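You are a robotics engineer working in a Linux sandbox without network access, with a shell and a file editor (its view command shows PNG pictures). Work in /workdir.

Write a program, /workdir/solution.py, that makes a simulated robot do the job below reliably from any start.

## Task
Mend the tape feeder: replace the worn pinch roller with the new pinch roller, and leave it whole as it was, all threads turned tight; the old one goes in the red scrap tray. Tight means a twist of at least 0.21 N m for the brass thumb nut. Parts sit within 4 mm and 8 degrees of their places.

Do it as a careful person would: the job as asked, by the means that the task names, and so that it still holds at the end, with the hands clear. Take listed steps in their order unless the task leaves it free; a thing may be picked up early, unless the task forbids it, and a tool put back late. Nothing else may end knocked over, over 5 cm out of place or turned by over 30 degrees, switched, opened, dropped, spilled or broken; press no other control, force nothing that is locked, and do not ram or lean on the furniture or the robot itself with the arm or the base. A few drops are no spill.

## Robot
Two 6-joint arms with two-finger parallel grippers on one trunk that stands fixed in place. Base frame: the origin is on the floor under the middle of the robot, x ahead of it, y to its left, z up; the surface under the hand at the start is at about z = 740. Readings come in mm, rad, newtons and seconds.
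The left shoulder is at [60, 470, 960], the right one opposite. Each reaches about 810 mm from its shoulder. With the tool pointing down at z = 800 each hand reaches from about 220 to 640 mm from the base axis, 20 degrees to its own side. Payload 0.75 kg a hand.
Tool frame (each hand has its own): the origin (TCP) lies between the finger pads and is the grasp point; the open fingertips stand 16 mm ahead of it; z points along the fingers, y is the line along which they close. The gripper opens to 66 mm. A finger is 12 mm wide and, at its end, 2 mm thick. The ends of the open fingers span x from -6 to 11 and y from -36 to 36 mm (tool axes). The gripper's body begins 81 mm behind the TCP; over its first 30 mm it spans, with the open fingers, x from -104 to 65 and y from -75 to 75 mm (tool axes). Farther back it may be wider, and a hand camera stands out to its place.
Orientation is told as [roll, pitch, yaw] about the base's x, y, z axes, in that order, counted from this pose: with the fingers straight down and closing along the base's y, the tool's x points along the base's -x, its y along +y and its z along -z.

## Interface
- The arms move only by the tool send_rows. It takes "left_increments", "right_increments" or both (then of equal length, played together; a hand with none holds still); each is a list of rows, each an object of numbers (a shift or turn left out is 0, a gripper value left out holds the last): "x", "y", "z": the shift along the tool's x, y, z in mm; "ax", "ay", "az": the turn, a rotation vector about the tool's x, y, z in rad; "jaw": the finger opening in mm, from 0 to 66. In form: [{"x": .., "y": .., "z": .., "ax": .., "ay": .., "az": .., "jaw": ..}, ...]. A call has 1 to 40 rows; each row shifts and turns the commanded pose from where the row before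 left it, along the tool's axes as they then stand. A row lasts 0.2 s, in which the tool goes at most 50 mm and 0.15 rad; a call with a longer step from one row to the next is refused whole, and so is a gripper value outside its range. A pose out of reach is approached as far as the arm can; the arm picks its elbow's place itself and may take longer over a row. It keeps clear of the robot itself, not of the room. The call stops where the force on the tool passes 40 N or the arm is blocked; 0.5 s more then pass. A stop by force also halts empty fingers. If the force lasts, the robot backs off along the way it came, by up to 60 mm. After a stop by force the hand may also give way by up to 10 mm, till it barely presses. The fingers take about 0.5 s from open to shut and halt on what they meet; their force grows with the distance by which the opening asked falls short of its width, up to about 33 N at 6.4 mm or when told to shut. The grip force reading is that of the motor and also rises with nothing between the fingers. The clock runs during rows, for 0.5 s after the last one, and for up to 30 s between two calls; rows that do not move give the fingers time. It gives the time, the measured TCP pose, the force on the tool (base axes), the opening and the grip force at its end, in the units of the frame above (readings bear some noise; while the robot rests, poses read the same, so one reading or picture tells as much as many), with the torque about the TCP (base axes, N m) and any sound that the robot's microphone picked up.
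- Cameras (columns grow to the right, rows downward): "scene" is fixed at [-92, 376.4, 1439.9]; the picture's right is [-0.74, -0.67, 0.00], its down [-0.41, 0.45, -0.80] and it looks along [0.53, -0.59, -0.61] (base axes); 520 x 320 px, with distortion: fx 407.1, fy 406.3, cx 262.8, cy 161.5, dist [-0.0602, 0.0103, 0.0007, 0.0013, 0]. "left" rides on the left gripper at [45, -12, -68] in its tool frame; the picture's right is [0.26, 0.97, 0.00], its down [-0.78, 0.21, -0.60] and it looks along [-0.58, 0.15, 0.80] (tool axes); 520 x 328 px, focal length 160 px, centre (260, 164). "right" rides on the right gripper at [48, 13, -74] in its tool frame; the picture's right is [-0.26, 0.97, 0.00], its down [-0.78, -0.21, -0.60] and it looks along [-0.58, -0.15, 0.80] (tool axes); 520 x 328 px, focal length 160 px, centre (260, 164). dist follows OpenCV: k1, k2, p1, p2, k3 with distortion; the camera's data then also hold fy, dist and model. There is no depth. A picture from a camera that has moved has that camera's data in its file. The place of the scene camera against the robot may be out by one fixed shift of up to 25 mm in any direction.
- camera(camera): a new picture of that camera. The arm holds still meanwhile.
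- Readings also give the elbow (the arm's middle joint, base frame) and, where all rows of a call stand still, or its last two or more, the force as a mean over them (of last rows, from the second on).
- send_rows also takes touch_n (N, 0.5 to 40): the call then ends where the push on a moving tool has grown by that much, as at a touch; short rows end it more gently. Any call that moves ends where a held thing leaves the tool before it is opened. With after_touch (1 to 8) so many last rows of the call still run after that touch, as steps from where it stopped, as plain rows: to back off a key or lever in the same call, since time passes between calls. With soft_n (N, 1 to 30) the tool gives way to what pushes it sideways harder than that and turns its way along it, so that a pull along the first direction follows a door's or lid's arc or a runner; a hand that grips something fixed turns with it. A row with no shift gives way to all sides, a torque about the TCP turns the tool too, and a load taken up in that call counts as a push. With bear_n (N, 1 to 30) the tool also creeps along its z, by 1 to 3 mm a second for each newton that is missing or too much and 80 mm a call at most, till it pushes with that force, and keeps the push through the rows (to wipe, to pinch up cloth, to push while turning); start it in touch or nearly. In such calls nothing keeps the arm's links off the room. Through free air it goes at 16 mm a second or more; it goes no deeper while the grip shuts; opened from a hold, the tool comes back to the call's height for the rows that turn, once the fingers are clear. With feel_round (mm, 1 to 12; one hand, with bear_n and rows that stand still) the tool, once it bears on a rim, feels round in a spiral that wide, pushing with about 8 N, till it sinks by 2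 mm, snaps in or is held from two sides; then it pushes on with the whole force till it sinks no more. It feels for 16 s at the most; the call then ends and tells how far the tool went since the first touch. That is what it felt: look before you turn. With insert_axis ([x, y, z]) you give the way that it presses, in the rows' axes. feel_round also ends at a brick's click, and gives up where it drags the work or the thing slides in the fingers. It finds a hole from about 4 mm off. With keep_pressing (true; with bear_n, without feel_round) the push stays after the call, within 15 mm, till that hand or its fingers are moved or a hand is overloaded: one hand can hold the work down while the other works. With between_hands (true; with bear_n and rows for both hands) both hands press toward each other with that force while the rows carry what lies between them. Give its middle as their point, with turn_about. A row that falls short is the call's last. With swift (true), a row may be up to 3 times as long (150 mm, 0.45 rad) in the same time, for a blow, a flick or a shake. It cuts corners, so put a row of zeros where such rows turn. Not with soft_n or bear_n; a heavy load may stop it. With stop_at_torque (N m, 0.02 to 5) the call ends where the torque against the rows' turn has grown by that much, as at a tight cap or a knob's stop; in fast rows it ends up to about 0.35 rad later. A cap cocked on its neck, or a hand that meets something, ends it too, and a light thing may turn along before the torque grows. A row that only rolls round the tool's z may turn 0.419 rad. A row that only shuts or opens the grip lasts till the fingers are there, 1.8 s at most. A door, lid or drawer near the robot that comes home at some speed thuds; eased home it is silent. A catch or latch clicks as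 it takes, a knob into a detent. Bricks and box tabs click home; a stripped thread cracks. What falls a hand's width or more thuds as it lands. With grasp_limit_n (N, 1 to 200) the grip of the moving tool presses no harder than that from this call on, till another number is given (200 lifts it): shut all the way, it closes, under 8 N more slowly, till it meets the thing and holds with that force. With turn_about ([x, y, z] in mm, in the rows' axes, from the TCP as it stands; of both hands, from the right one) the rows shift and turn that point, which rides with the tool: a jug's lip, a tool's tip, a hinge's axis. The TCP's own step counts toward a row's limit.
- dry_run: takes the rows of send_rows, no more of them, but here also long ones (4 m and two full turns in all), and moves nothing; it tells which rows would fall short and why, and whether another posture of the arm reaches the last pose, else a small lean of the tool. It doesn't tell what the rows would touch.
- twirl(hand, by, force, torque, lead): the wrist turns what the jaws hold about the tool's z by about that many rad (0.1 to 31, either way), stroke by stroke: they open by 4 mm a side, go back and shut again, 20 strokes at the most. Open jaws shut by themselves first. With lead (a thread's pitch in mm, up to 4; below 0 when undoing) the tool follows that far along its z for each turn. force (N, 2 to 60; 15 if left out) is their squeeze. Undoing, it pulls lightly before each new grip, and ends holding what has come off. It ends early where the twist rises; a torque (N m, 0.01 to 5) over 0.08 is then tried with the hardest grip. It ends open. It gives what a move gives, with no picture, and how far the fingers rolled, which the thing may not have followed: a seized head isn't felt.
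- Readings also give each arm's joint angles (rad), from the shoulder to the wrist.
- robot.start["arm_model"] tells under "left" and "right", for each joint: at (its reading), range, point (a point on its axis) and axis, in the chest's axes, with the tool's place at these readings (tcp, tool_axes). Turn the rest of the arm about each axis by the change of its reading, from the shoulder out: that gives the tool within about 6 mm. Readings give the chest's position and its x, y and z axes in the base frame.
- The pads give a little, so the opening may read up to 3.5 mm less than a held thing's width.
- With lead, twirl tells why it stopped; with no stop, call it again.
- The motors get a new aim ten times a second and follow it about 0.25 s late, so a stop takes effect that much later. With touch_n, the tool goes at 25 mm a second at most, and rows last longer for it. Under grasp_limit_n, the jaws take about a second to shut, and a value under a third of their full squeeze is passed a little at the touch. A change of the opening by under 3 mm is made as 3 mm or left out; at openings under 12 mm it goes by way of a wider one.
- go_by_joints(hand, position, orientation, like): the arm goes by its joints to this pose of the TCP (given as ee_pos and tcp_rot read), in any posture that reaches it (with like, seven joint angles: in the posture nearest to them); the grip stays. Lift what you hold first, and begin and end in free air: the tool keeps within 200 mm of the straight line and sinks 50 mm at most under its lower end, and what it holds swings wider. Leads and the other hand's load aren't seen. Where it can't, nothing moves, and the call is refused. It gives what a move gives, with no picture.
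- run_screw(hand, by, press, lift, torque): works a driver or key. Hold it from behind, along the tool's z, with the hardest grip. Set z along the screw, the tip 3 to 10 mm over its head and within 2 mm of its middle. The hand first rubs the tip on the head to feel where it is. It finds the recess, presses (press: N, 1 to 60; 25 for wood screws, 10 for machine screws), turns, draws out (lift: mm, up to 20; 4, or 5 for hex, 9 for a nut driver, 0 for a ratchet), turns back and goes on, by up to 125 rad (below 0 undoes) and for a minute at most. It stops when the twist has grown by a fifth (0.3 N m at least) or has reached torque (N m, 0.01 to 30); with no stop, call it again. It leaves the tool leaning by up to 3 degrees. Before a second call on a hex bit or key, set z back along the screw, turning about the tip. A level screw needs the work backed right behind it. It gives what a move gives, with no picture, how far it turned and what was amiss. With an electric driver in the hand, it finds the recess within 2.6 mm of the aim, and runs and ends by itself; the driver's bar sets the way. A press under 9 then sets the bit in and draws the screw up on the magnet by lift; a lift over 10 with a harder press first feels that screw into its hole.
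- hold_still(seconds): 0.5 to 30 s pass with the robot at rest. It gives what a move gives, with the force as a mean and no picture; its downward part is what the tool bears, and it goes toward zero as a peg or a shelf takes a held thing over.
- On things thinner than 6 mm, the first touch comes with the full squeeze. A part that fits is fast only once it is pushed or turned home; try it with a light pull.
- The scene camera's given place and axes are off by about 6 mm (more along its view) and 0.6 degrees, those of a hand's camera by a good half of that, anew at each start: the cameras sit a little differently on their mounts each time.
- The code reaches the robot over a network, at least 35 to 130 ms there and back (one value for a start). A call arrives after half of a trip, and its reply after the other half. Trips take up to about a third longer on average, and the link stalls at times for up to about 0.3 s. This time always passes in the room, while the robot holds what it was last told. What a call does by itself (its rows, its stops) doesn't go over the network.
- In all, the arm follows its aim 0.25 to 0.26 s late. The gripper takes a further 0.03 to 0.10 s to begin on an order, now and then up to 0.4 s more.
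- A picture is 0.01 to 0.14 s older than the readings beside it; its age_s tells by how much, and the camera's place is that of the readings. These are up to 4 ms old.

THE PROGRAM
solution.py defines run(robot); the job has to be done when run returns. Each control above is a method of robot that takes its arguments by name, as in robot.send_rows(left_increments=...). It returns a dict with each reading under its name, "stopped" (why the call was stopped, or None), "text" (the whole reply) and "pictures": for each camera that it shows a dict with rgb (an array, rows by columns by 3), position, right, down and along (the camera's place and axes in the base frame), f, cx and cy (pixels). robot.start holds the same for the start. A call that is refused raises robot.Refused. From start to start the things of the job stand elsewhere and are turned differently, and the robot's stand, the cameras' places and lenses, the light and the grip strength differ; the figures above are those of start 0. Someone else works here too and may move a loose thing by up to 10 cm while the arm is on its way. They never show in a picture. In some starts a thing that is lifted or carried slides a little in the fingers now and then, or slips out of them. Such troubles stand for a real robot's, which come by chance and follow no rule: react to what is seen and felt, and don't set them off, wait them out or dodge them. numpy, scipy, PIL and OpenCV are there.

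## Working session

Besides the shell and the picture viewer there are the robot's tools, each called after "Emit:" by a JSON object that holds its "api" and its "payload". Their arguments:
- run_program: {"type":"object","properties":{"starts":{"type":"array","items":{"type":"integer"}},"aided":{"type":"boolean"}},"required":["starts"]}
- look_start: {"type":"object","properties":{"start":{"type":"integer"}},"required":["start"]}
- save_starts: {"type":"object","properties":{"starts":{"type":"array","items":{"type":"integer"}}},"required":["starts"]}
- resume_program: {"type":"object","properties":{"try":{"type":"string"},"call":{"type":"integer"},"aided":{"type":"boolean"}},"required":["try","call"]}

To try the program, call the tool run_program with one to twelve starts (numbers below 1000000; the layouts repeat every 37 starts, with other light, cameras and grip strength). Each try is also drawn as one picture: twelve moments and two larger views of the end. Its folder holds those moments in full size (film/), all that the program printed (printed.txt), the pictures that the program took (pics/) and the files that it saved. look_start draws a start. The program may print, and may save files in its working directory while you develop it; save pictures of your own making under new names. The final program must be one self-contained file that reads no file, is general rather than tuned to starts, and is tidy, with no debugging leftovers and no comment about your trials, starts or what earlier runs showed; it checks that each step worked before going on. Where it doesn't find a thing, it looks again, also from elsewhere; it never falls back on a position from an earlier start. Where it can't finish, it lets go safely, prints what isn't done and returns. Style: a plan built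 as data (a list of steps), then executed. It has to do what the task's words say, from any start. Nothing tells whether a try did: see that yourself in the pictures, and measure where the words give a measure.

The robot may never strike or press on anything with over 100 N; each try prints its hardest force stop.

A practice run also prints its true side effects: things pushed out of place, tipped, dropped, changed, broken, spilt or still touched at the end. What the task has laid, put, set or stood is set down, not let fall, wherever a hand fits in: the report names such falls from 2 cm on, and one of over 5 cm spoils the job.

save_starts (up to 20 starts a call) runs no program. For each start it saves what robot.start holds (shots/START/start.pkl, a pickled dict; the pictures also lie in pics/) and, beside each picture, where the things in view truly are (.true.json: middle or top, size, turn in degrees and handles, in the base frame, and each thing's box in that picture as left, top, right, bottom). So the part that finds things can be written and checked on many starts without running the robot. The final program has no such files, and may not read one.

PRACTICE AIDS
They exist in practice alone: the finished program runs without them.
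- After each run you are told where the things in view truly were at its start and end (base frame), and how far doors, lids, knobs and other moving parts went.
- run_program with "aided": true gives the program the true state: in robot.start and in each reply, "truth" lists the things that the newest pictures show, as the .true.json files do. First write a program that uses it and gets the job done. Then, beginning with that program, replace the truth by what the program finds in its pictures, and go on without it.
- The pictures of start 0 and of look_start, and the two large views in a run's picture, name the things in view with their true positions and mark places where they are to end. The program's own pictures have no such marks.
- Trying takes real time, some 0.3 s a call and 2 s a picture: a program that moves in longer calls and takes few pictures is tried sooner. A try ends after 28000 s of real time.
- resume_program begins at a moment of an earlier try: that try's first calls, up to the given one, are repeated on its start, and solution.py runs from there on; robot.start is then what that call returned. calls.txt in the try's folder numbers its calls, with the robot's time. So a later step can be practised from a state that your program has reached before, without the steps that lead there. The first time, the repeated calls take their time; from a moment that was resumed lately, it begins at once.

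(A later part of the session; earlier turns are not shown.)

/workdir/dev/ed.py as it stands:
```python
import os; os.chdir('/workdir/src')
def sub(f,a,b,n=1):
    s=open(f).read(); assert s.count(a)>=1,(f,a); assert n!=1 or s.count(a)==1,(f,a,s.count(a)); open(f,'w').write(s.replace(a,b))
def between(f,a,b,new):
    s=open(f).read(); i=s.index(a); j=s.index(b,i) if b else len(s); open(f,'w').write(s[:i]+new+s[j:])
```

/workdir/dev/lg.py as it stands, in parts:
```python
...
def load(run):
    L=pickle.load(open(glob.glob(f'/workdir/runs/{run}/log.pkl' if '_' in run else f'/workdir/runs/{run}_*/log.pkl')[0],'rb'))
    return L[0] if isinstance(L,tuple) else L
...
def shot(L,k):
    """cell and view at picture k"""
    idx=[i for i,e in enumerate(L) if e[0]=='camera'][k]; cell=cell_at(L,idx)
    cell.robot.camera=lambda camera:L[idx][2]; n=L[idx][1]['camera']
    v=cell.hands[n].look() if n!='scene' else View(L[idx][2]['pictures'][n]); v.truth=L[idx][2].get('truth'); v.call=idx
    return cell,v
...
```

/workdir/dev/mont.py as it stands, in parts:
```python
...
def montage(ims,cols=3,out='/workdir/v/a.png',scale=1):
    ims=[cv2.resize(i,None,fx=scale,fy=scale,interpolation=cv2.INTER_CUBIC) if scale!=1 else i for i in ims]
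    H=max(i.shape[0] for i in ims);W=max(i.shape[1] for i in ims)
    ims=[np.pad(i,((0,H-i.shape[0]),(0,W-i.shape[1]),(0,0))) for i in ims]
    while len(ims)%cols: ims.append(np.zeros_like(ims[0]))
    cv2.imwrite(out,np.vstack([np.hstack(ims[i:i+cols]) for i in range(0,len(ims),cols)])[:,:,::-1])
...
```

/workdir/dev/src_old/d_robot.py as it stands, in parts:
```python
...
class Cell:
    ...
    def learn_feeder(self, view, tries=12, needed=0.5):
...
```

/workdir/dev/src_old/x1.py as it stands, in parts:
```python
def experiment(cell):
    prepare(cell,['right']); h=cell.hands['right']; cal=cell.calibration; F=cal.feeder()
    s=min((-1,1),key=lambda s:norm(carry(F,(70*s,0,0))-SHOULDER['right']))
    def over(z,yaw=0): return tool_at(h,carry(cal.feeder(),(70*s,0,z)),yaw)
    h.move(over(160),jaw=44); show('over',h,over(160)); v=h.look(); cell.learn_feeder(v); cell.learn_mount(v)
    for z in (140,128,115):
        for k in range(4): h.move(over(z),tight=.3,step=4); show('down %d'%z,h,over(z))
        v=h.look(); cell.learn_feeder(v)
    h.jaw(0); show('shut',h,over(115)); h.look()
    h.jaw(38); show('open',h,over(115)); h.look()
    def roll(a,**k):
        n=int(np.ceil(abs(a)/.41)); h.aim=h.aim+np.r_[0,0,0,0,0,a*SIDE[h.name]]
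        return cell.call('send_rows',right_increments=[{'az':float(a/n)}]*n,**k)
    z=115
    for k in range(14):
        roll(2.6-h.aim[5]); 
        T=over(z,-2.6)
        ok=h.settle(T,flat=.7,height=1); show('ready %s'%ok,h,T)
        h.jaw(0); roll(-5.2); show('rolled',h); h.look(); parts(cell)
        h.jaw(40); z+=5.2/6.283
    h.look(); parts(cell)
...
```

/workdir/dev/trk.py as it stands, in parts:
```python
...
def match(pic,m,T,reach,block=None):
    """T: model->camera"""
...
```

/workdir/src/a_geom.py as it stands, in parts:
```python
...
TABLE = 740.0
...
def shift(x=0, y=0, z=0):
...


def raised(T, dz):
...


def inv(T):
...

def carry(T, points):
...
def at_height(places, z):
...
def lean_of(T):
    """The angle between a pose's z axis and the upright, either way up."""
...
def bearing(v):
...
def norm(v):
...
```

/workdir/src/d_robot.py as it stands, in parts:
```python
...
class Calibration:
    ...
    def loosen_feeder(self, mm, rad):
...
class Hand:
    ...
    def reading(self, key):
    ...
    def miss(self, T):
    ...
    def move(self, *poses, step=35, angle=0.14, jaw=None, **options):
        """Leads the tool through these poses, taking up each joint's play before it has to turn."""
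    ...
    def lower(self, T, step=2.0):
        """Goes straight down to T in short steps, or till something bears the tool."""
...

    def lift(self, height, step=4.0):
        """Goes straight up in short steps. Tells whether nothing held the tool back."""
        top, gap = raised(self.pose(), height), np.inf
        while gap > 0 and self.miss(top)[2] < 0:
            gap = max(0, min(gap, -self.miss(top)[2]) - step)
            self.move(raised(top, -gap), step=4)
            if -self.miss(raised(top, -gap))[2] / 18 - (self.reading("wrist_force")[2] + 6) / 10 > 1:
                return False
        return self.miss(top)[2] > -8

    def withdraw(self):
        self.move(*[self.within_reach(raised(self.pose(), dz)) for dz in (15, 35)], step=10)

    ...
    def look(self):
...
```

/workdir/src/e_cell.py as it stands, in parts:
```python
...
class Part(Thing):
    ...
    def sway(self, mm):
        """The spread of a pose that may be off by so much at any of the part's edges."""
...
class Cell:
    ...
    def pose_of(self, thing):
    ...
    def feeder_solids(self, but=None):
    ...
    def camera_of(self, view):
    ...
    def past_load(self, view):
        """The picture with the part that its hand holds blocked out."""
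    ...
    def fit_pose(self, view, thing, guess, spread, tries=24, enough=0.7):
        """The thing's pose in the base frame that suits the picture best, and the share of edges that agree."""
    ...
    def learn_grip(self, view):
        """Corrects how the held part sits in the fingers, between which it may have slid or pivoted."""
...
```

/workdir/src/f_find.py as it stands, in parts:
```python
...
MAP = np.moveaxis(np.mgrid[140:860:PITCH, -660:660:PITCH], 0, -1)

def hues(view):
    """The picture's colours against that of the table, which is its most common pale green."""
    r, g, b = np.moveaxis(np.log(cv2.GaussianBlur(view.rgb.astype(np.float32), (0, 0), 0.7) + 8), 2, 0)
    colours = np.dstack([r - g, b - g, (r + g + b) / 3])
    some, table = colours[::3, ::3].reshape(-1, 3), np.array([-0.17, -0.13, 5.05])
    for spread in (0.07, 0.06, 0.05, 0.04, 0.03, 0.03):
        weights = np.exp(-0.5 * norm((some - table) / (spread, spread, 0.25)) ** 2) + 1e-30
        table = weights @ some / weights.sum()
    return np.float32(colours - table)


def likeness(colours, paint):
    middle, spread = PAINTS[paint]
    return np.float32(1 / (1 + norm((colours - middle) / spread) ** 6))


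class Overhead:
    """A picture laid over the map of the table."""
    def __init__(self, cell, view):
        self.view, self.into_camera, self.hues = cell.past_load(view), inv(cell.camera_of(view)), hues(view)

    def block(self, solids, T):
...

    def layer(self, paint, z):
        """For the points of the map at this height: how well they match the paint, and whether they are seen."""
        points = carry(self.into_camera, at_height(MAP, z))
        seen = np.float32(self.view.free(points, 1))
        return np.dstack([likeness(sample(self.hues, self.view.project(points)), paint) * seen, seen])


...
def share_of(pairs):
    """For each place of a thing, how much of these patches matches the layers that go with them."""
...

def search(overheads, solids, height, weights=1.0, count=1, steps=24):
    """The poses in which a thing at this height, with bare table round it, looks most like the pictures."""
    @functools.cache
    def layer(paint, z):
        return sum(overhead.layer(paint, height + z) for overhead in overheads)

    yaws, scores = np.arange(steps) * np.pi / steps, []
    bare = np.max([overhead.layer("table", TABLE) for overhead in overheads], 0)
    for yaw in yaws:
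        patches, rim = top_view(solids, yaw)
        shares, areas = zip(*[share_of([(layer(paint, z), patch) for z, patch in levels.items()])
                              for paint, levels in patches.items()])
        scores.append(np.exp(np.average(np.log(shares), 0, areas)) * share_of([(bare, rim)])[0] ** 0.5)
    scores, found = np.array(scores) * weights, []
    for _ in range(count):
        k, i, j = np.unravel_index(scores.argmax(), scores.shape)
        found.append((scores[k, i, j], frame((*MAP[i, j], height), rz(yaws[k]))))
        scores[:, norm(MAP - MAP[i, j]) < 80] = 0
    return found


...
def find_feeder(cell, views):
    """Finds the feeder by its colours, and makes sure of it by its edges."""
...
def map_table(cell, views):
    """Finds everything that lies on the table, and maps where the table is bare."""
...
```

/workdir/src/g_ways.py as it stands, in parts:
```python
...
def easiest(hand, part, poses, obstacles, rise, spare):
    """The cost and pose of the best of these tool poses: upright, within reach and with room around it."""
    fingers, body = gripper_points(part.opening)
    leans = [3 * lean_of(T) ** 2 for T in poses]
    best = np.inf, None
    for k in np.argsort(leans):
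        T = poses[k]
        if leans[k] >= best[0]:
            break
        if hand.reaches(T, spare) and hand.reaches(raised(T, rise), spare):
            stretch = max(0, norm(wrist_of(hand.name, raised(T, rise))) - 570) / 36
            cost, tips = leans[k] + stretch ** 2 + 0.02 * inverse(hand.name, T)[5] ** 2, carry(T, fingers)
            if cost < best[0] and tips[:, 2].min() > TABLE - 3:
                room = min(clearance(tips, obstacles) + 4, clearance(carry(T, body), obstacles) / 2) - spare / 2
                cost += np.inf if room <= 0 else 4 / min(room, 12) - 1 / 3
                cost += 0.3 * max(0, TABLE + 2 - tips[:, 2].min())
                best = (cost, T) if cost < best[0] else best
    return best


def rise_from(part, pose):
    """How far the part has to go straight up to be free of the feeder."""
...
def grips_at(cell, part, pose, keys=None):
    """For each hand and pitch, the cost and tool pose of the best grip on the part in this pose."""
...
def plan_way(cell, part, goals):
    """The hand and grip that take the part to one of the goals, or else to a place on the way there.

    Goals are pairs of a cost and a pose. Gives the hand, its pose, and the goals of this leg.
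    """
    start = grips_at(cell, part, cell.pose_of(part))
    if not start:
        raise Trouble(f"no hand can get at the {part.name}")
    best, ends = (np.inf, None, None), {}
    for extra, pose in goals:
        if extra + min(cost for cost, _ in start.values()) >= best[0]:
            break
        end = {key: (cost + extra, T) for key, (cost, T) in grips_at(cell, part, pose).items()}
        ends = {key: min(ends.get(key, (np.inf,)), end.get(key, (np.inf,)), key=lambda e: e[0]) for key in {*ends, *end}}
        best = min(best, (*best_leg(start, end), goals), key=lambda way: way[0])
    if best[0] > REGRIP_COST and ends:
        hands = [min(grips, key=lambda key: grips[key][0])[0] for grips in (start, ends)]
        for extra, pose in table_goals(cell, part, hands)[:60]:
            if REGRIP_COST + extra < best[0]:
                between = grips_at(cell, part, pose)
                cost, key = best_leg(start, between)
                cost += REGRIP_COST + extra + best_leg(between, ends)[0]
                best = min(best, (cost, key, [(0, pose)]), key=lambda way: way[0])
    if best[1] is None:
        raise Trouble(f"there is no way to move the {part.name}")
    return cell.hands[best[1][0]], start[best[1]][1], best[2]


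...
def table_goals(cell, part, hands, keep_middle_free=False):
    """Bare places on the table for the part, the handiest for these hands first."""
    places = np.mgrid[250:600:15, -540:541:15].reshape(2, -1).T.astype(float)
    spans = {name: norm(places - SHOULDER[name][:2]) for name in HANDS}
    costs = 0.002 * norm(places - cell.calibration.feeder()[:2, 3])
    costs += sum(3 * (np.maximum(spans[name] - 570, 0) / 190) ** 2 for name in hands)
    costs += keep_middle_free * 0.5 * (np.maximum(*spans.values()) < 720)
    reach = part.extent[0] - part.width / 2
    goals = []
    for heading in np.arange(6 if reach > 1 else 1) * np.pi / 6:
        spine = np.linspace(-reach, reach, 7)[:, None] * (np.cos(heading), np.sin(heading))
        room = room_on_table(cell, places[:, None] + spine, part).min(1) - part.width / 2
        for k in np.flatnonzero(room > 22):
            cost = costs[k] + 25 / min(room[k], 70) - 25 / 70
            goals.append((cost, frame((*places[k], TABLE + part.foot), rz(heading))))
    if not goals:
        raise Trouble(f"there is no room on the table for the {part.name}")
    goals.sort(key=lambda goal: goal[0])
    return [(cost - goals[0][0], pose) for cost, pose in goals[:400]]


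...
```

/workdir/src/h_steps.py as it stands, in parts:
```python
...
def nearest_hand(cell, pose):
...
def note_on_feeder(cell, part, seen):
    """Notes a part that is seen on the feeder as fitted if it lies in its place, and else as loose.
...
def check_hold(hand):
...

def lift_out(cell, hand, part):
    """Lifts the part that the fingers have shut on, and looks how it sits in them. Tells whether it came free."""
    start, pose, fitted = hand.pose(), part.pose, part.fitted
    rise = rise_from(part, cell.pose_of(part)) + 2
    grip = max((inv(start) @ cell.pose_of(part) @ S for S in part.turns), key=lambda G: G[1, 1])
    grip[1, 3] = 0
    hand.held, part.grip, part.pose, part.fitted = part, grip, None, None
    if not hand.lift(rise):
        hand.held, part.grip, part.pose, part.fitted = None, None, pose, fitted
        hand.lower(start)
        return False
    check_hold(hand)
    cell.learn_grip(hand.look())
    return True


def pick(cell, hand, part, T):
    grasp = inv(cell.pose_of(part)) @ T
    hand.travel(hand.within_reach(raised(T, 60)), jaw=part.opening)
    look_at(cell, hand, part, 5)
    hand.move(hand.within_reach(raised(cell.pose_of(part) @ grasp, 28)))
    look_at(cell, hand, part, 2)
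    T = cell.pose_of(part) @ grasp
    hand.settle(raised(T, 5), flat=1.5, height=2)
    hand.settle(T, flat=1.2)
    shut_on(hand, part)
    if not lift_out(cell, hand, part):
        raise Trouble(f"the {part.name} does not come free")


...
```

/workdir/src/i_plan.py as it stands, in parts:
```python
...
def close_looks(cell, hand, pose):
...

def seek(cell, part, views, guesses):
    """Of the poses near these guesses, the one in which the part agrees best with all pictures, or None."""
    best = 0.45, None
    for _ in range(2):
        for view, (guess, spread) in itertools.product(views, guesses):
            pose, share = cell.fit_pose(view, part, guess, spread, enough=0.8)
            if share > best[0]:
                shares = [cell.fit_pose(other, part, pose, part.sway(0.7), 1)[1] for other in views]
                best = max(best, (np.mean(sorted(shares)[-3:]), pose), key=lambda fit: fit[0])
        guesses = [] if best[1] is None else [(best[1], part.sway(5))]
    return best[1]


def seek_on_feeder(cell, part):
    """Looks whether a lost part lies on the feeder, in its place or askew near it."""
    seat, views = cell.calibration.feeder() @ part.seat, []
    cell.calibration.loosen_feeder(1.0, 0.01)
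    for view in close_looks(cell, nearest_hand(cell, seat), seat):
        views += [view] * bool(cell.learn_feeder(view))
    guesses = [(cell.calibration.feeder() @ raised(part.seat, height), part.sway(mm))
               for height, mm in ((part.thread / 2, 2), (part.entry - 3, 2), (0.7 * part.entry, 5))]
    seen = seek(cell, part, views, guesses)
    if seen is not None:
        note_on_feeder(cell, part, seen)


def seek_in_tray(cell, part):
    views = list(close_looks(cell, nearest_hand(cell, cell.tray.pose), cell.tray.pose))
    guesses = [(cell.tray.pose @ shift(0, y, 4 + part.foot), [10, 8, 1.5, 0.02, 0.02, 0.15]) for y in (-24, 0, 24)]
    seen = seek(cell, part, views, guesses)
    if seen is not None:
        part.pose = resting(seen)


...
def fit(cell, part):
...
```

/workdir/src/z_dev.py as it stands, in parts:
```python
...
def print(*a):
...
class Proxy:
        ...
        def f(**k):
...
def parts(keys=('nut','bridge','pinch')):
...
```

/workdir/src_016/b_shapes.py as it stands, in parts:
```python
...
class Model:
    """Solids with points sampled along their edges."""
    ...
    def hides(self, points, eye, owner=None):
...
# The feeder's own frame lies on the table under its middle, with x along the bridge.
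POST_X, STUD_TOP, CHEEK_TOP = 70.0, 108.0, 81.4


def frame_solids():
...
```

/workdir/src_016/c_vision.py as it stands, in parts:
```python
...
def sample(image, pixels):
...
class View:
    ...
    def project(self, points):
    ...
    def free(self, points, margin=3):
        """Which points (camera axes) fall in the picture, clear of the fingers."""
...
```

```bash
cd /workdir/dev; cat > e1.py <<'E'
exec(open('/workdir/dev/ed.py').read())
between('f_find.py','def hues(view):','def likeness','''def hues(view):
    """The picture's colours against that of the pale green table. The black fingers show the camera's cast."""
    r, g, b = np.moveaxis(np.log(cv2.GaussianBlur(view.rgb.astype(np.float32), (0, 0), 0.7) + 8), 2, 0)
    colours = np.dstack([r - g, b - g, (r + g + b) / 3])
    table = expected = np.median(colours[view.blocked > 0], 0) * (0.9, 1, 0.42) + (-0.12, -0.13, 3.55)
    some = colours[::3, ::3].reshape(-1, 3)
    for spread in (0.05, 0.04, 0.03, 0.03):
        weights = np.exp(-0.5 * norm((some - table) / (spread, spread, 0.25)) ** 2)
        table = (weights @ some + 60 * expected) / (weights.sum() + 60)
    return np.float32(colours - table)


''')
sub('f_find.py','''        self.view, self.into_camera, self.hues = cell.past_load(view), inv(cell.camera_of(view)), hues(view)
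''','''        self.view, self.into_camera, self.hues = cell.past_load(view), inv(cell.camera_of(view)), hues(view)
''')
sub('f_find.py','''    def layer(self, paint, z):
        """For the points of the map at this height: how well they match the paint, and whether they are seen."""
        points = carry(self.into_camera, at_height(MAP, z))
        seen = np.float32(self.view.free(points, 1))
        return np.dstack([likeness(sample(self.hues, self.view.project(points)), paint) * seen, seen])
''','''    def matches(self, paint, points):
        """For a grid of points: how well they match the paint, and whether they are seen."""
        points = carry(self.into_camera, points)
        seen = np.float32(self.view.free(points, 1))
        return np.dstack([likeness(sample(self.hues, self.view.project(points)), paint) * seen, seen])

    def layer(self, paint, z):
        return self.matches(paint, at_height(MAP, z))
''')
sub('f_find.py','''def search(overheads, solids, height, weights=1.0, count=1, steps=24):
    """The poses in which a thing at this height, with bare table round it, looks most like the pictures."""''','''def search(overheads, solids, height, weights=1.0, count=1, steps=24, on_table=True):
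    """The poses in which a thing at this height looks most like the pictures. On the table it has a bare rim."""''')
sub('f_find.py',"share_of([(bare, rim)])[0] ** 0.5)","share_of([(bare, rim)])[0] ** (on_table / 2))")
sub('b_shapes.py','POST_X, STUD_TOP, CHEEK_TOP = 70.0, 108.0, 81.4\n','POST_X, STUD_TOP, CHEEK_TOP = 70.0, 108.0, 81.4\nLEDGES = (11.5, 45.9, CHEEK_TOP, 97.0)\n')
between('i_plan.py','def seek(cell','def seek_in_tray','''def shows_paint(cell, overheads, part, pose):
    """Whether the part's body, were it in this pose, shows its paint in the pictures."""
    body, feeder, into_feeder = part.solids[0], Model(cell.feeder_solids()), inv(cell.calibration.feeder())
    points, sums = carry(pose, np.vstack([0.4 * body.corners, 0.7 * body.corners])), np.zeros(2)
    for overhead in overheads:
        clear = ~feeder.hides(carry(into_feeder, points), carry(into_feeder, inv(overhead.into_camera)[:3, 3]))
        sums += overhead.matches(body.paint, points[None])[0, clear].sum(0)
    return sums[0] > 0.3 * sums[1]


def seek(cell, part, views, guesses):
    """Of the poses near these guesses, the one in which the part agrees best with all pictures, or None."""
    overheads, best = [Overhead(cell, view) for view in views], (0.45, None)
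    for _ in range(2):
        for view, (guess, spread) in itertools.product(views, guesses):
            pose, share = cell.fit_pose(view, part, guess, spread, 12, 0.75)
            if share > best[0] and pose[2, 2] > 0.7 and shows_paint(cell, overheads, part, pose):
                shares = [cell.fit_pose(other, part, pose, part.sway(0.7), 1)[1] for other in views]
                best = max(best, (np.mean(sorted(shares)[-3:]), pose), key=lambda fit: fit[0])
        guesses = [] if best[1] is None else [(best[1], part.sway(5))]
    return best[1]


def seek_on_feeder(cell, part):
    """Looks whether a lost part lies on the feeder, in its place or on any ledge. Gives the pictures."""
    cell.calibration.loosen_feeder(1.0, 0.01)
    between = cell.calibration.feeder() @ shift(part.seat[0, 3] / 2)
    views = [view for view in close_looks(cell, nearest_hand(cell, between), between) if cell.learn_feeder(view)]
    feeder, overheads = cell.calibration.feeder(), [Overhead(cell, view) for view in views]
    for overhead in overheads:
        overhead.block([solid for solid in cell.feeder_solids() if solid.paint == part.solids[0].paint], feeder)
    guesses = [(feeder @ raised(part.seat, height), part.sway(mm))
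               for height, mm in ((part.thread / 2, 2), (part.entry - 3, 2), (0.7 * part.entry, 5))]
    for ledge in LEDGES if views else ():
        found = search(overheads, part.solids, TABLE + ledge + part.foot, norm(MAP - feeder[:2, 3]) < 110, on_table=False)
        guesses += [(pose, part.sway(4)) for score, pose in found if score > 0.3]
    seen = seek(cell, part, views, guesses)
    if seen is not None:
        note_on_feeder(cell, part, seen)
    return views


''')
sub('i_plan.py','        seek_on_feeder(cell, part)\n','        views += seek_on_feeder(cell, part)\n')
between('d_robot.py','    def lift(self','    def withdraw','''    def lift(self, height, pull, step=4.0):
        """Goes straight up in short steps. Tells whether it got there without pulling much harder than pull (N)."""
        top, gap = raised(self.pose(), height), np.inf
        while gap > 0 and self.miss(top)[2] < 0:
            gap = max(0, min(gap, -self.miss(top)[2]) - step)
            self.move(raised(top, -gap), step=4)
            if -self.miss(raised(top, -gap))[2] / 1.8 - self.reading("wrist_force")[2] - 6 > pull:
                return False
        return self.miss(top)[2] > -8

''')
between('h_steps.py','def lift_out','def pick','''def lift_out(cell, hand, part):
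    """Lifts the part that the fingers have shut on, and looks how it sits in them.

    If it is held back, or a loose part does not sit as it should, it is lowered again. Tells whether it is up.
    """
    start, pose, fitted = hand.pose(), part.pose, part.fitted
    rise = rise_from(part, cell.pose_of(part)) + 2
    grip = max((inv(start) @ cell.pose_of(part) @ S for S in part.turns), key=lambda G: G[1, 1])
    grip[1, 3] = 0
    hand.held, part.grip, part.pose, part.fitted = part, grip, None, None
    if hand.lift(rise, 10 if part.thread else 28):
        check_hold(hand)
        if cell.learn_grip(hand.look()) or fitted is not None:
            return True
    hand.held, part.grip, part.pose, part.fitted = None, None, pose, fitted
    hand.lower(start)
    return False


''')
sub('h_steps.py','does not come free','does not come up as it should')
sub('g_ways.py',"    leans = [3 * lean_of(T) ** 2 for T in poses]\n","    leans = [3 * lean_of(T) ** 2 if T[2, 2] < -0.5 else np.inf for T in poses]\n")
sub('g_ways.py',"norm(places - cell.calibration.feeder()[:2, 3])","norm(places - (cell.calibration.feeder() @ part.seat)[:2, 3])")
E
python3 e1.py; cat > t8.py <<'E'
from lg import *
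import time,lg
def test(run,ks,key,name):
    L=load(run); cell,_=shot(L,ks[0]-1); views=[shot(L,k)[1] for k in ks]; part=cell.parts[key]; part.fitted=part.pose=part.grip=None
    for h in cell.hands.values(): h.held=None
    t=time.time(); lg.close_looks=lambda *a:views
    seek_on_feeder(cell,part); dt=time.time()-t; seen=cell.pose_of(part)
    tr=[x for x in views[-1].truth if name in x['name'] and 'centre' in x]; f=[x for x in views[-1].truth if x['name']=='tape feeder frame'][0]
    print(run,key,'%.1fs'%dt,None if seen is None else (seen[:3,3].round(1),np.degrees(bearing(seen[:,0])).round(),np.degrees(lean_of(seen)).round()),[(x['centre'],x['yaw'],x['tilt']) for x in tr],'feeder',cell.calibration.feeder()[:2,3],f['centre'],'fitted',part.fitted is not None)
    if seen is None: return []
    print('   shares',[round(cell.fit_pose(v,part,seen,part.sway(.7),1)[1],2) for v in views])
    print('   grips',[(k[0],round(k[1],2),round(c[0],2)) for k,c in grips_at(cell,part,cell.pose_of(part)).items()])
_sp=shows_paint
def sp(cell,overheads,part,pose):
    body, feeder, into_feeder = part.solids[0], Model(cell.feeder_solids()), inv(cell.calibration.feeder())
    points, sums = carry(pose, np.vstack([0.4 * body.corners, 0.7 * body.corners])), np.zeros(2)
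    for overhead in overheads:
        clear = ~feeder.hides(carry(into_feeder, points), carry(into_feeder, inv(overhead.into_camera)[:3, 3]))
        sums += overhead.matches(body.paint, points[None])[0, clear].sum(0)
    print('      paint %.2f'%(sums[0]/max(1,sums[1])),carry(into_feeder,pose[:3,3]).round()); return _sp(cell,overheads,part,pose)
lg.shows_paint=sp
def pics_after(run,line):
    import re
    T=open(f'/workdir/runs/{run}/out.txt').read().split('\n')[line:]
    return [int(m.group(1)) for l in T for m in [re.match(r'\s+\[pic (\d+)',l)] if m][10:15]
if __name__=='__main__':
    test('016_start0',[119,120,121],'second nut','brass');test('016_start8',[99,100,101,102,103],'bridge','bridge')
    for l in (322,410): test('020_start23',pics_after('020_start23',l),'second nut','brass')
    test('020_start13',pics_after('020_start13',220),'first nut','brass')
E
python3 t8.py
```

```text
      paint 0.56 [ 71.  -0. 108.]
      paint 0.56 [ 70.  -0. 109.]
      paint 0.82 [ 74.   4. 112.]
      paint 0.80 [ 81.   4. 106.]
      paint 0.78 [ 77.   0. 110.]
      paint 0.78 [ 77.   1. 110.]
      paint 0.75 [95.  7. 86.]
      paint 0.77 [ 83.   9. 102.]
      paint 0.77 [ 77.   0. 110.]
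016_start0 second nut 6.4s (array([446.1, -21.4, 849.6]), np.float64(-2.0), np.float64(41.0)) [([445.0, -16.0, 851.0], 126.0, 41), ([299.0, -30.0, 843.0], 151.0, 0)] feeder [369.03 -28.32] [369.0, -23.0, 794.0] fitted False
   shares [np.float64(0.79), np.float64(0.91), np.float64(0.69)]
   grips [('left', np.float64(-0.6), np.float64(1.52)), ('left', np.float64(0.6), np.float64(2.32)), ('right', np.float64(-0.6), np.float64(0.99)), ('right', np.float64(0.6), np.float64(1.82))]
      paint 0.78 [-44. -11.  62.]
      paint 0.82 [-13. -25. 101.]
      paint 0.92 [-24. -27. 108.]
      paint 0.93 [-24. -23. 106.]
      paint 0.93 [-19. -22. 106.]
      paint 0.93 [-18. -22. 106.]
      paint 0.88 [ -6. -17. 101.]
016_start8 bridge 20.3s (array([363.2, -80.6, 845.6]), np.float64(80.0), np.float64(12.0)) [([363.0, -104.0, 842.0], -99.0, 11)] feeder [ 375.3  -106.43] [380.0, -109.0, 794.0] fitted False
   shares [np.float64(0.7), np.float64(0.69), np.float64(0.84), np.float64(0.66), np.float64(0.67)]
   grips [('left', np.float64(-0.6), np.float64(0.68)), ('left', np.float64(-0.48), np.float64(0.4)), ('left', np.float64(-0.36), np.float64(0.22)), ('left', np.float64(-0.24), np.float64(0.49)), ('left', np.float64(0.48), np.float64(0.59)), ('left', np.float64(0.6), np.float64(0.76)), ('right', np.float64(-0.6), np.float64(2.03)), ('right', np.float64(-0.48), np.float64(1.54)), ('right', np.float64(-0.36), np.float64(0.87)), ('right', np.float64(-0.24), np.float64(0.54)), ('right', np.float64(-0.12), np.float64(0.23)), ('right', np.float64(0.0), np.float64(0.14)), ('right', np.float64(0.12), np.float64(0.07)), ('right', np.float64(0.24), np.float64(0.09)), ('right', np.float64(0.36), np.float64(0.2)), ('right', np.float64(0.48), np.float64(0.39)), ('right', np.float64(0.6), np.float64(0.67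))]
      paint 0.76 [ 23. -12. 101.]
      paint 0.77 [ 23. -12. 102.]
      paint 0.76 [ 24. -14. 100.]
      paint 0.77 [ 23. -12. 102.]
020_start23 second nut 14.5s (array([ 357. , -143.1,  841.6]), np.float64(0.0), np.float64(0.0)) [([357.0, -145.0, 843.0], 2.0, 0), ([474.0, -195.0, 746.0], -126.0, 0)] feeder [ 340.01 -162.37] [341.0, -164.0, 794.0] fitted False
   shares [np.float64(0.89), np.float64(0.8), np.float64(0.55), np.float64(0.82), np.float64(0.78)]
   grips [('left', np.float64(-0.6), np.float64(1.75)), ('left', np.float64(-0.48), np.float64(1.66)), ('left', np.float64(0.48), np.float64(1.69)), ('left', np.float64(0.6), np.float64(1.66)), ('right', np.float64(-0.6), np.float64(1.75)), ('right', np.float64(-0.48), np.float64(1.32)), ('right', np.float64(-0.36), np.float64(1.0)), ('right', np.float64(-0.24), np.float64(0.78)), ('right', np.float64(-0.12), np.float64(0.61)), ('right', np.float64(0.0), np.float64(0.49)), ('right', np.float64(0.12), np.float64(0.49)), ('right', np.float64(0.24), np.float64(0.61)), ('right', np.float64(0.36), np.float64(0.84)), ('right', np.float64(0.48), np.float64(1.14)), ('right', np.float64(0.6), np.float64(1.53))]
      paint 0.76 [ 23. -12. 100.]
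      paint 0.76 [ 23. -12. 101.]
      paint 0.76 [ 23. -12. 101.]
020_start23 second nut 12.6s (array([ 357.4, -143.3,  840.4]), np.float64(-0.0), np.float64(0.0)) [([357.0, -145.0, 843.0], 2.0, 0), ([474.0, -195.0, 746.0], -126.0, 0)] feeder [ 339.85 -162.47] [341.0, -164.0, 794.0] fitted False
   shares [np.float64(0.88), np.float64(0.75), np.float64(0.57), np.float64(0.82), np.float64(0.8)]
   grips [('left', np.float64(-0.6), np.float64(2.18)), ('left', np.float64(-0.48), np.float64(2.06)), ('left', np.float64(0.48), np.float64(1.94)), ('left', np.float64(0.6), np.float64(1.9)), ('right', np.float64(-0.6), np.float64(2.18)), ('right', np.float64(-0.48), np.float64(1.71)), ('right', np.float64(-0.36), np.float64(1.38)), ('right', np.float64(-0.24), np.float64(0.96)), ('right', np.float64(-0.12), np.float64(0.7)), ('right', np.float64(0.0), np.float64(0.76)), ('right', np.float64(0.12), np.float64(0.74)), ('right', np.float64(0.24), np.float64(0.84)), ('right', np.float64(0.36), np.float64(1.08)), ('right', np.float64(0.48), np.float64(1.39)), ('right', np.float64(0.6), np.float64(1.76))]
      paint 0.58 [-70.   1. 109.]
      paint 0.59 [-70.  -0. 108.]
      paint 0.59 [-70.  -0. 108.]
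      paint 0.59 [-70.  -0. 108.]
      paint 0.59 [-70.  -0. 108.]
      paint 0.55 [-69.   2. 107.]
      paint 0.56 [-70.   2. 108.]
      paint 0.54 [-69.   3. 107.]
      paint 0.54 [-69.   3. 107.]
      paint 0.59 [-70.  -0. 108.]
      paint 0.54 [-69.   3. 107.]
020_start13 first nut 12.9s (array([467.9, 168.9, 845.6]), np.float64(-88.0), np.float64(0.0)) [([469.0, 174.0, 849.0], 59.0, 0), ([475.0, 34.0, 843.0], -87.0, 0)] feeder [470.82  98.93] [472.0, 104.0, 794.0] fitted True
   shares [np.float64(0.6), np.float64(0.8), np.float64(0.6), np.float64(0.89), np.float64(0.54)]
   grips [('left', np.float64(-0.6), np.float64(1.14)), ('left', np.float64(-0.48), np.float64(0.74)), ('left', np.float64(-0.36), np.float64(0.43)), ('left', np.float64(-0.24), np.float64(0.21)), ('left', np.float64(-0.12), np.float64(0.07)), ('left', np.float64(0.0), np.float64(0.03)), ('left', np.float64(0.12), np.float64(0.07)), ('left', np.float64(0.24), np.float64(0.2)), ('left', np.float64(0.36), np.float64(0.41)), ('left', np.float64(0.48), np.float64(0.76)), ('left', np.float64(0.6), np.float64(1.14))]
```

```bash
cd /workdir/dev; cat > e1.py <<'E'
exec(open('/workdir/dev/ed.py').read())
sub('i_plan.py',"        guesses = [] if best[1] is None else [(best[1], part.sway(5))]\n","""        if best[1] is None:
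            break
        guesses = [(best[1] @ shift(along * part.extent[0]), part.sway(3)) for along in (0, -0.12, 0.12, -0.25, 0.25)]
""")
sub('i_plan.py',"12, 0.75)","12, 0.8)")
E
python3 e1.py; sed -i 's/^lg.shows_paint=sp//; s/^    print(.   grips.*$//' t8.py; python3 t8.py
```

```text
016_start0 second nut 8.5s (array([446.1, -21.4, 849.6]), np.float64(-2.0), np.float64(41.0)) [([445.0, -16.0, 851.0], 126.0, 41), ([299.0, -30.0, 843.0], 151.0, 0)] feeder [369.03 -28.32] [369.0, -23.0, 794.0] fitted False
   shares [np.float64(0.79), np.float64(0.91), np.float64(0.69)]
016_start8 bridge 22.4s (array([359.8, -98.7, 842.8]), np.float64(80.0), np.float64(12.0)) [([363.0, -104.0, 842.0], -99.0, 11)] feeder [ 375.3  -106.43] [380.0, -109.0, 794.0] fitted False
   shares [np.float64(0.77), np.float64(0.76), np.float64(0.84), np.float64(0.68), np.float64(0.79)]
020_start23 second nut 10.8s (array([ 357. , -143.1,  841.6]), np.float64(0.0), np.float64(0.0)) [([357.0, -145.0, 843.0], 2.0, 0), ([474.0, -195.0, 746.0], -126.0, 0)] feeder [ 340.01 -162.37] [341.0, -164.0, 794.0] fitted False
   shares [np.float64(0.89), np.float64(0.8), np.float64(0.54), np.float64(0.82), np.float64(0.78)]
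020_start23 second nut 14.6s (array([ 357.4, -143.3,  840.4]), np.float64(-0.0), np.float64(0.0)) [([357.0, -145.0, 843.0], 2.0, 0), ([474.0, -195.0, 746.0], -126.0, 0)] feeder [ 339.85 -162.47] [341.0, -164.0, 794.0] fitted False
   shares [np.float64(0.88), np.float64(0.75), np.float64(0.57), np.float64(0.82), np.float64(0.8)]
020_start13 first nut 17.9s (array([467.9, 168.9, 846.2]), np.float64(-88.0), np.float64(0.0)) [([469.0, 174.0, 849.0], 59.0, 0), ([475.0, 34.0, 843.0], -87.0, 0)] feeder [470.82  98.93] [472.0, 104.0, 794.0] fitted True
   shares [np.float64(0.58), np.float64(0.8), np.float64(0.58), np.float64(0.9), np.float64(0.55)]
```

```bash
cd /workdir/dev; cat > t18.py <<'E'
from lg import *
import lg
_s=search
def s2(o,solids,*a,**k):
    r=_s(o,solids,*a,**k); print('  search',solids[0].paint,[('%.2f'%s,T[:2,3].round()) for s,T in r]); return r
lg.search=s2
L=load('020_start19'); V=[shot(L,k) for k in range(10)]; c=V[-1][0]; vs=[v for _,v in V]
find_feeder(c,vs); print(c.calibration.feeder()[:2,3],np.degrees(c.calibration.x[-1]))
for v in vs: print(c.learn_feeder(v),end=' ')
map_table(c,vs)
print([(t['name'],t['centre'],t['yaw']) for t in L[0][2]['truth'] if 'centre' in t])
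im=np.uint8(np.dstack([c.bare[::-1,::-1]*200+30]*3))
ov=[Overhead(c,v) for v in vs]
def pm(p,z): l=sum(o.layer(p,TABLE+z) for o in ov); return np.uint8(np.dstack([(l[...,0]/np.maximum(l[...,1],1))[::-1,::-1]*255]*3))
montage([im,pm('blue',11),pm('white',95),pm('brass',105),pm('paper',0),pm('wood',6)],3,scale=1.5)
for p in c.parts.values():
    try: print(p.name,[(round(g[0],2),g[1][:2,3]) for g in table_goals(c,p,['left'],True)[:3]],len(table_goals(c,p,['left'],True)))
    except Trouble as e: print(e)
E
python3 t18.py
```

```text
  search blue [('0.47', array([256., 224.])), ('0.26', array([604., 384.])), ('0.24', array([500., 464.]))]
[258.08 222.81] -77.12024059312107
True True False True True False False False False True   search paper [('0.62', array([424., 448.]))]
  search red [('0.71', array([580.,  84.]))]
  search wood [('0.70', array([188., 476.]))]
  search orange [('0.67', array([324., 372.]))]
[('tape feeder frame', [249.0, 233.0, 794.0], -79.0), ('drive roller', [249.0, 233.0, 772.0], -79.0), ('new pinch roller', [332.0, 377.0, 758.0], -55.0), ('pressure bridge', [249.0, 233.0, 826.0], -79.0), ('brass thumb nut', [235.0, 301.0, 843.0], -79.0), ('brass thumb nut', [262.0, 164.0, 843.0], -79.0), ('worn pinch roller', [249.0, 233.0, 806.0], -79.0), ('leaflet', [503.0, 491.0, 873.0], -45.0), ('roller rest', [194.0, 477.0, 755.0], -45.0), ('red scrap tray', [555.0, 103.0, 760.0], -45.0)]
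thumb nut [(np.float64(0.0), array([400., 240.])), (np.float64(0.0), array([385., 240.])), (np.float64(0.01), array([400., 225.]))] 313
thumb nut [(np.float64(0.0), array([400., 210.])), (np.float64(0.01), array([400., 225.])), (np.float64(0.02), array([385., 225.]))] 313
pressure bridge [(np.float64(0.0), array([385., 180.])), (np.float64(0.01), array([385., 195.])), (np.float64(0.02), array([400., 180.]))] 400
worn pinch roller [(np.float64(0.0), array([385., 210.])), (np.float64(0.02), array([400., 225.])), (np.float64(0.03), array([400., 225.]))] 400
new pinch roller [(np.float64(0.0), array([385., 210.])), (np.float64(0.0), array([385., 225.])), (np.float64(0.01), array([400., 225.]))] 400
```

View /workdir/v/a.png

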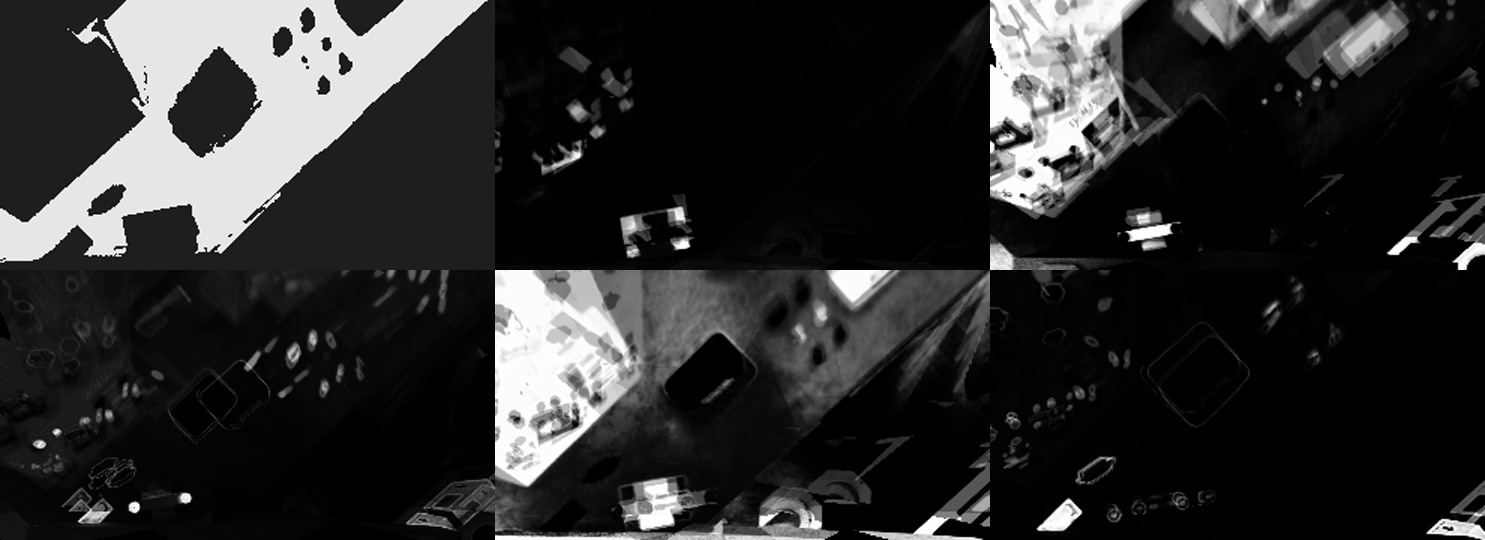

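```bash
cd /workdir/src; cat mk; echo "RESUME=('020_start23','3 recover 210')" > x1.py; ./mk x1.py; cat ../dev/sum.py
```

```text
#!/bin/bash
cd /workdir/src; cat [a-i]_*.py z_dev.py $1 > ../solution.py; python3 -c "import ast;ast.parse(open('/workdir/solution.py').read())"
from lg import *
import re,os
def summ(d,detail=True):
    txt=open(d+'/out.txt').read(); L,M=pickle.load(open(d+'/log.pkl','rb')); marks=sorted((v[0],k) for k,v in M.items())
    step=lambda i:[k for n,k in marks if n<=i][-1].split()[0]
    tight=re.findall(r'TIGHT (\S+) lean (\S+)',txt)
    n=0; ns=[]
    for l in txt.split('\n'):
        if l.startswith('      nudge'): n+=1
        elif l.startswith('  settle'): ns.append(n); n=0
    num=lambda s:np.array(s.split(),float)
    take=np.array([num(m) for m in re.findall(r'  take . t \S+ inF \[.*?\] miss \[(.*?)\]',txt)]).reshape(-1,3); back=np.array([num(m) for m in re.findall(r'  back . t \S+ inF \[.*?\] miss \[(.*?)\]',txt)]).reshape(-1,3)
    ok='mended' in txt[-200:]
    print(os.path.basename(d),'OK' if ok else 'FAIL','tight',' '.join('%s/%s'%t for t in tight),'nudges mean %.1f max %d'%(np.mean(ns or [0]),max(ns or [0])),*(('take z %.1f..%.1f'%(take[:,2].min(),take[:,2].max()),'back z %.1f..%.1f xy %.1f'%(back[:,2].min(),back[:,2].max(),norm(back[:,:2]).max())) if len(back) else ()))
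    last={}; ev=[]
    for i,e in enumerate(L):
        for t in e[2].get('truth') or []:
            if 'centre' in t and not re.search('pinch|bridge|brass|drive',t['name']):
                k=t['name']; v=np.r_[t['centre'],t['yaw']]
                if k in last and (norm(v[:3]-last[k][1][:3])>2.5 or abs(wrap(v[3]-last[k][1][3],360))>2.5): ev.append('%s[%s:%d-%d] %.0fmm %.0f°'%(k.split()[-1],step(i),last[k][2],i,norm(v[:3]-last[k][1][:3]),wrap(v[3]-last[k][1][3],360))); last[k]=(i,v,i)
                else: last[k]=(*last.get(k,(i,v))[:2],i)
        for s in re.findall(r'(?i)^.*(?:sound|thud|crack|click).*$',e[2].get('text',''),re.M): ev.append('%d %s'%(i,s[:60]))
    if ev: print('    moved',' | '.join(ev[:12]))
    for k,l in enumerate(txt.split('\n')):
        if l.startswith(('Trying','Traceback')): print('    %d %s'%(k+1,l[7:130]))
if __name__=='__main__':
    for a in sys.argv[1:]:
        for d in sorted(glob.glob('/workdir/runs/%s*'%a),key=lambda d:int(d.split('start')[1])):
            if '_' not in a or d.endswith(a): summ(d)
```

Emit:
{"api": "resume_program", "payload": {"try": "020_start23", "call": 210, "aided": true}}

```text
start 23: the program ran to its end; ended at 1134 s after 580 calls; force stops 0; side effects: none; picture: runs/026_start23/film.png
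truly, at the start (base frame, mm): tape feeder frame middle [341.0, -164.0, 794.0], turned -103.0 degrees; drive roller middle [341.0, -164.0, 772.0], turned -103.0 degrees; new pinch roller middle [552.0, 93.0, 758.0], turned 129.0 degrees; pressure bridge middle [341.0, -164.0, 826.0], turned -103.0 degrees; brass thumb nut middle [357.0, -96.0, 843.0], turned -103.0 degrees; brass thumb nut middle [326.0, -232.0, 843.0], turned -103.0 degrees; worn pinch roller middle [341.0, -164.0, 806.0], turned -103.0 degrees; red scrap tray top [465.0, -370.0, 744.0], turned -90.0 degrees; roller rest middle [475.0, 150.0, 755.0], turned -90.0 degrees; red scrap tray middle [465.0, -370.0, 760.0], turned -90.0 degrees; square sign block middle [305.0, -620.0, 755.0], turned -104.0 degrees
truly, at the end (base frame, mm): tape feeder frame middle [341.0, -164.0, 794.0], turned -103.0 degrees; drive roller middle [342.0, -163.0, 772.0], turned -103.0 degrees; new pinch roller middle [342.0, -162.0, 806.0], turned -103.0 degrees; pressure bridge middle [341.0, -163.0, 826.0], turned -103.0 degrees; brass thumb nut middle [357.0, -96.0, 843.0], turned -115.0 degrees; brass thumb nut middle [325.0, -232.0, 843.0], turned -90.0 degrees; worn pinch roller middle [465.0, -356.0, 762.0], turned -90.0 degrees; red scrap tray top [466.0, -370.0, 744.0], turned -90.0 degrees; red scrap tray middle [466.0, -370.0, 760.0], turned -90.0 degrees; square sign block middle [305.0, -620.0, 755.0], turned -104.0 degrees; aluminium spacer middle [380.0, -620.0, 751.0], turned -85.0 degrees; cotton word block middle [460.0, -615.0, 755.0], turned -84.0 degrees; size letter block middle [305.0, -700.0, 755.0], turned -10.0 degrees; thumb nut middle [380.0, -700.0, 745.0], turned 0.0 degrees; wash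 tub block middle [455.0, -700.0, 755.0], turned -82.0 degrees
Trying to put the worn roller in the scrap tray: the held thing left the tool.
The feeder is mended.
```

```bash
cd /workdir/src; ./mk; cd ../dev; python3 sum.py 026
```

```text
026_start23 OK tight 0.40/0.00 0.49/0.00 nudges mean 1.4 max 7 take z -1.6..0.4 back z -0.9..7.3 xy 1.5
    278 to put the worn roller in the scrap tray: the held thing left the tool.
```

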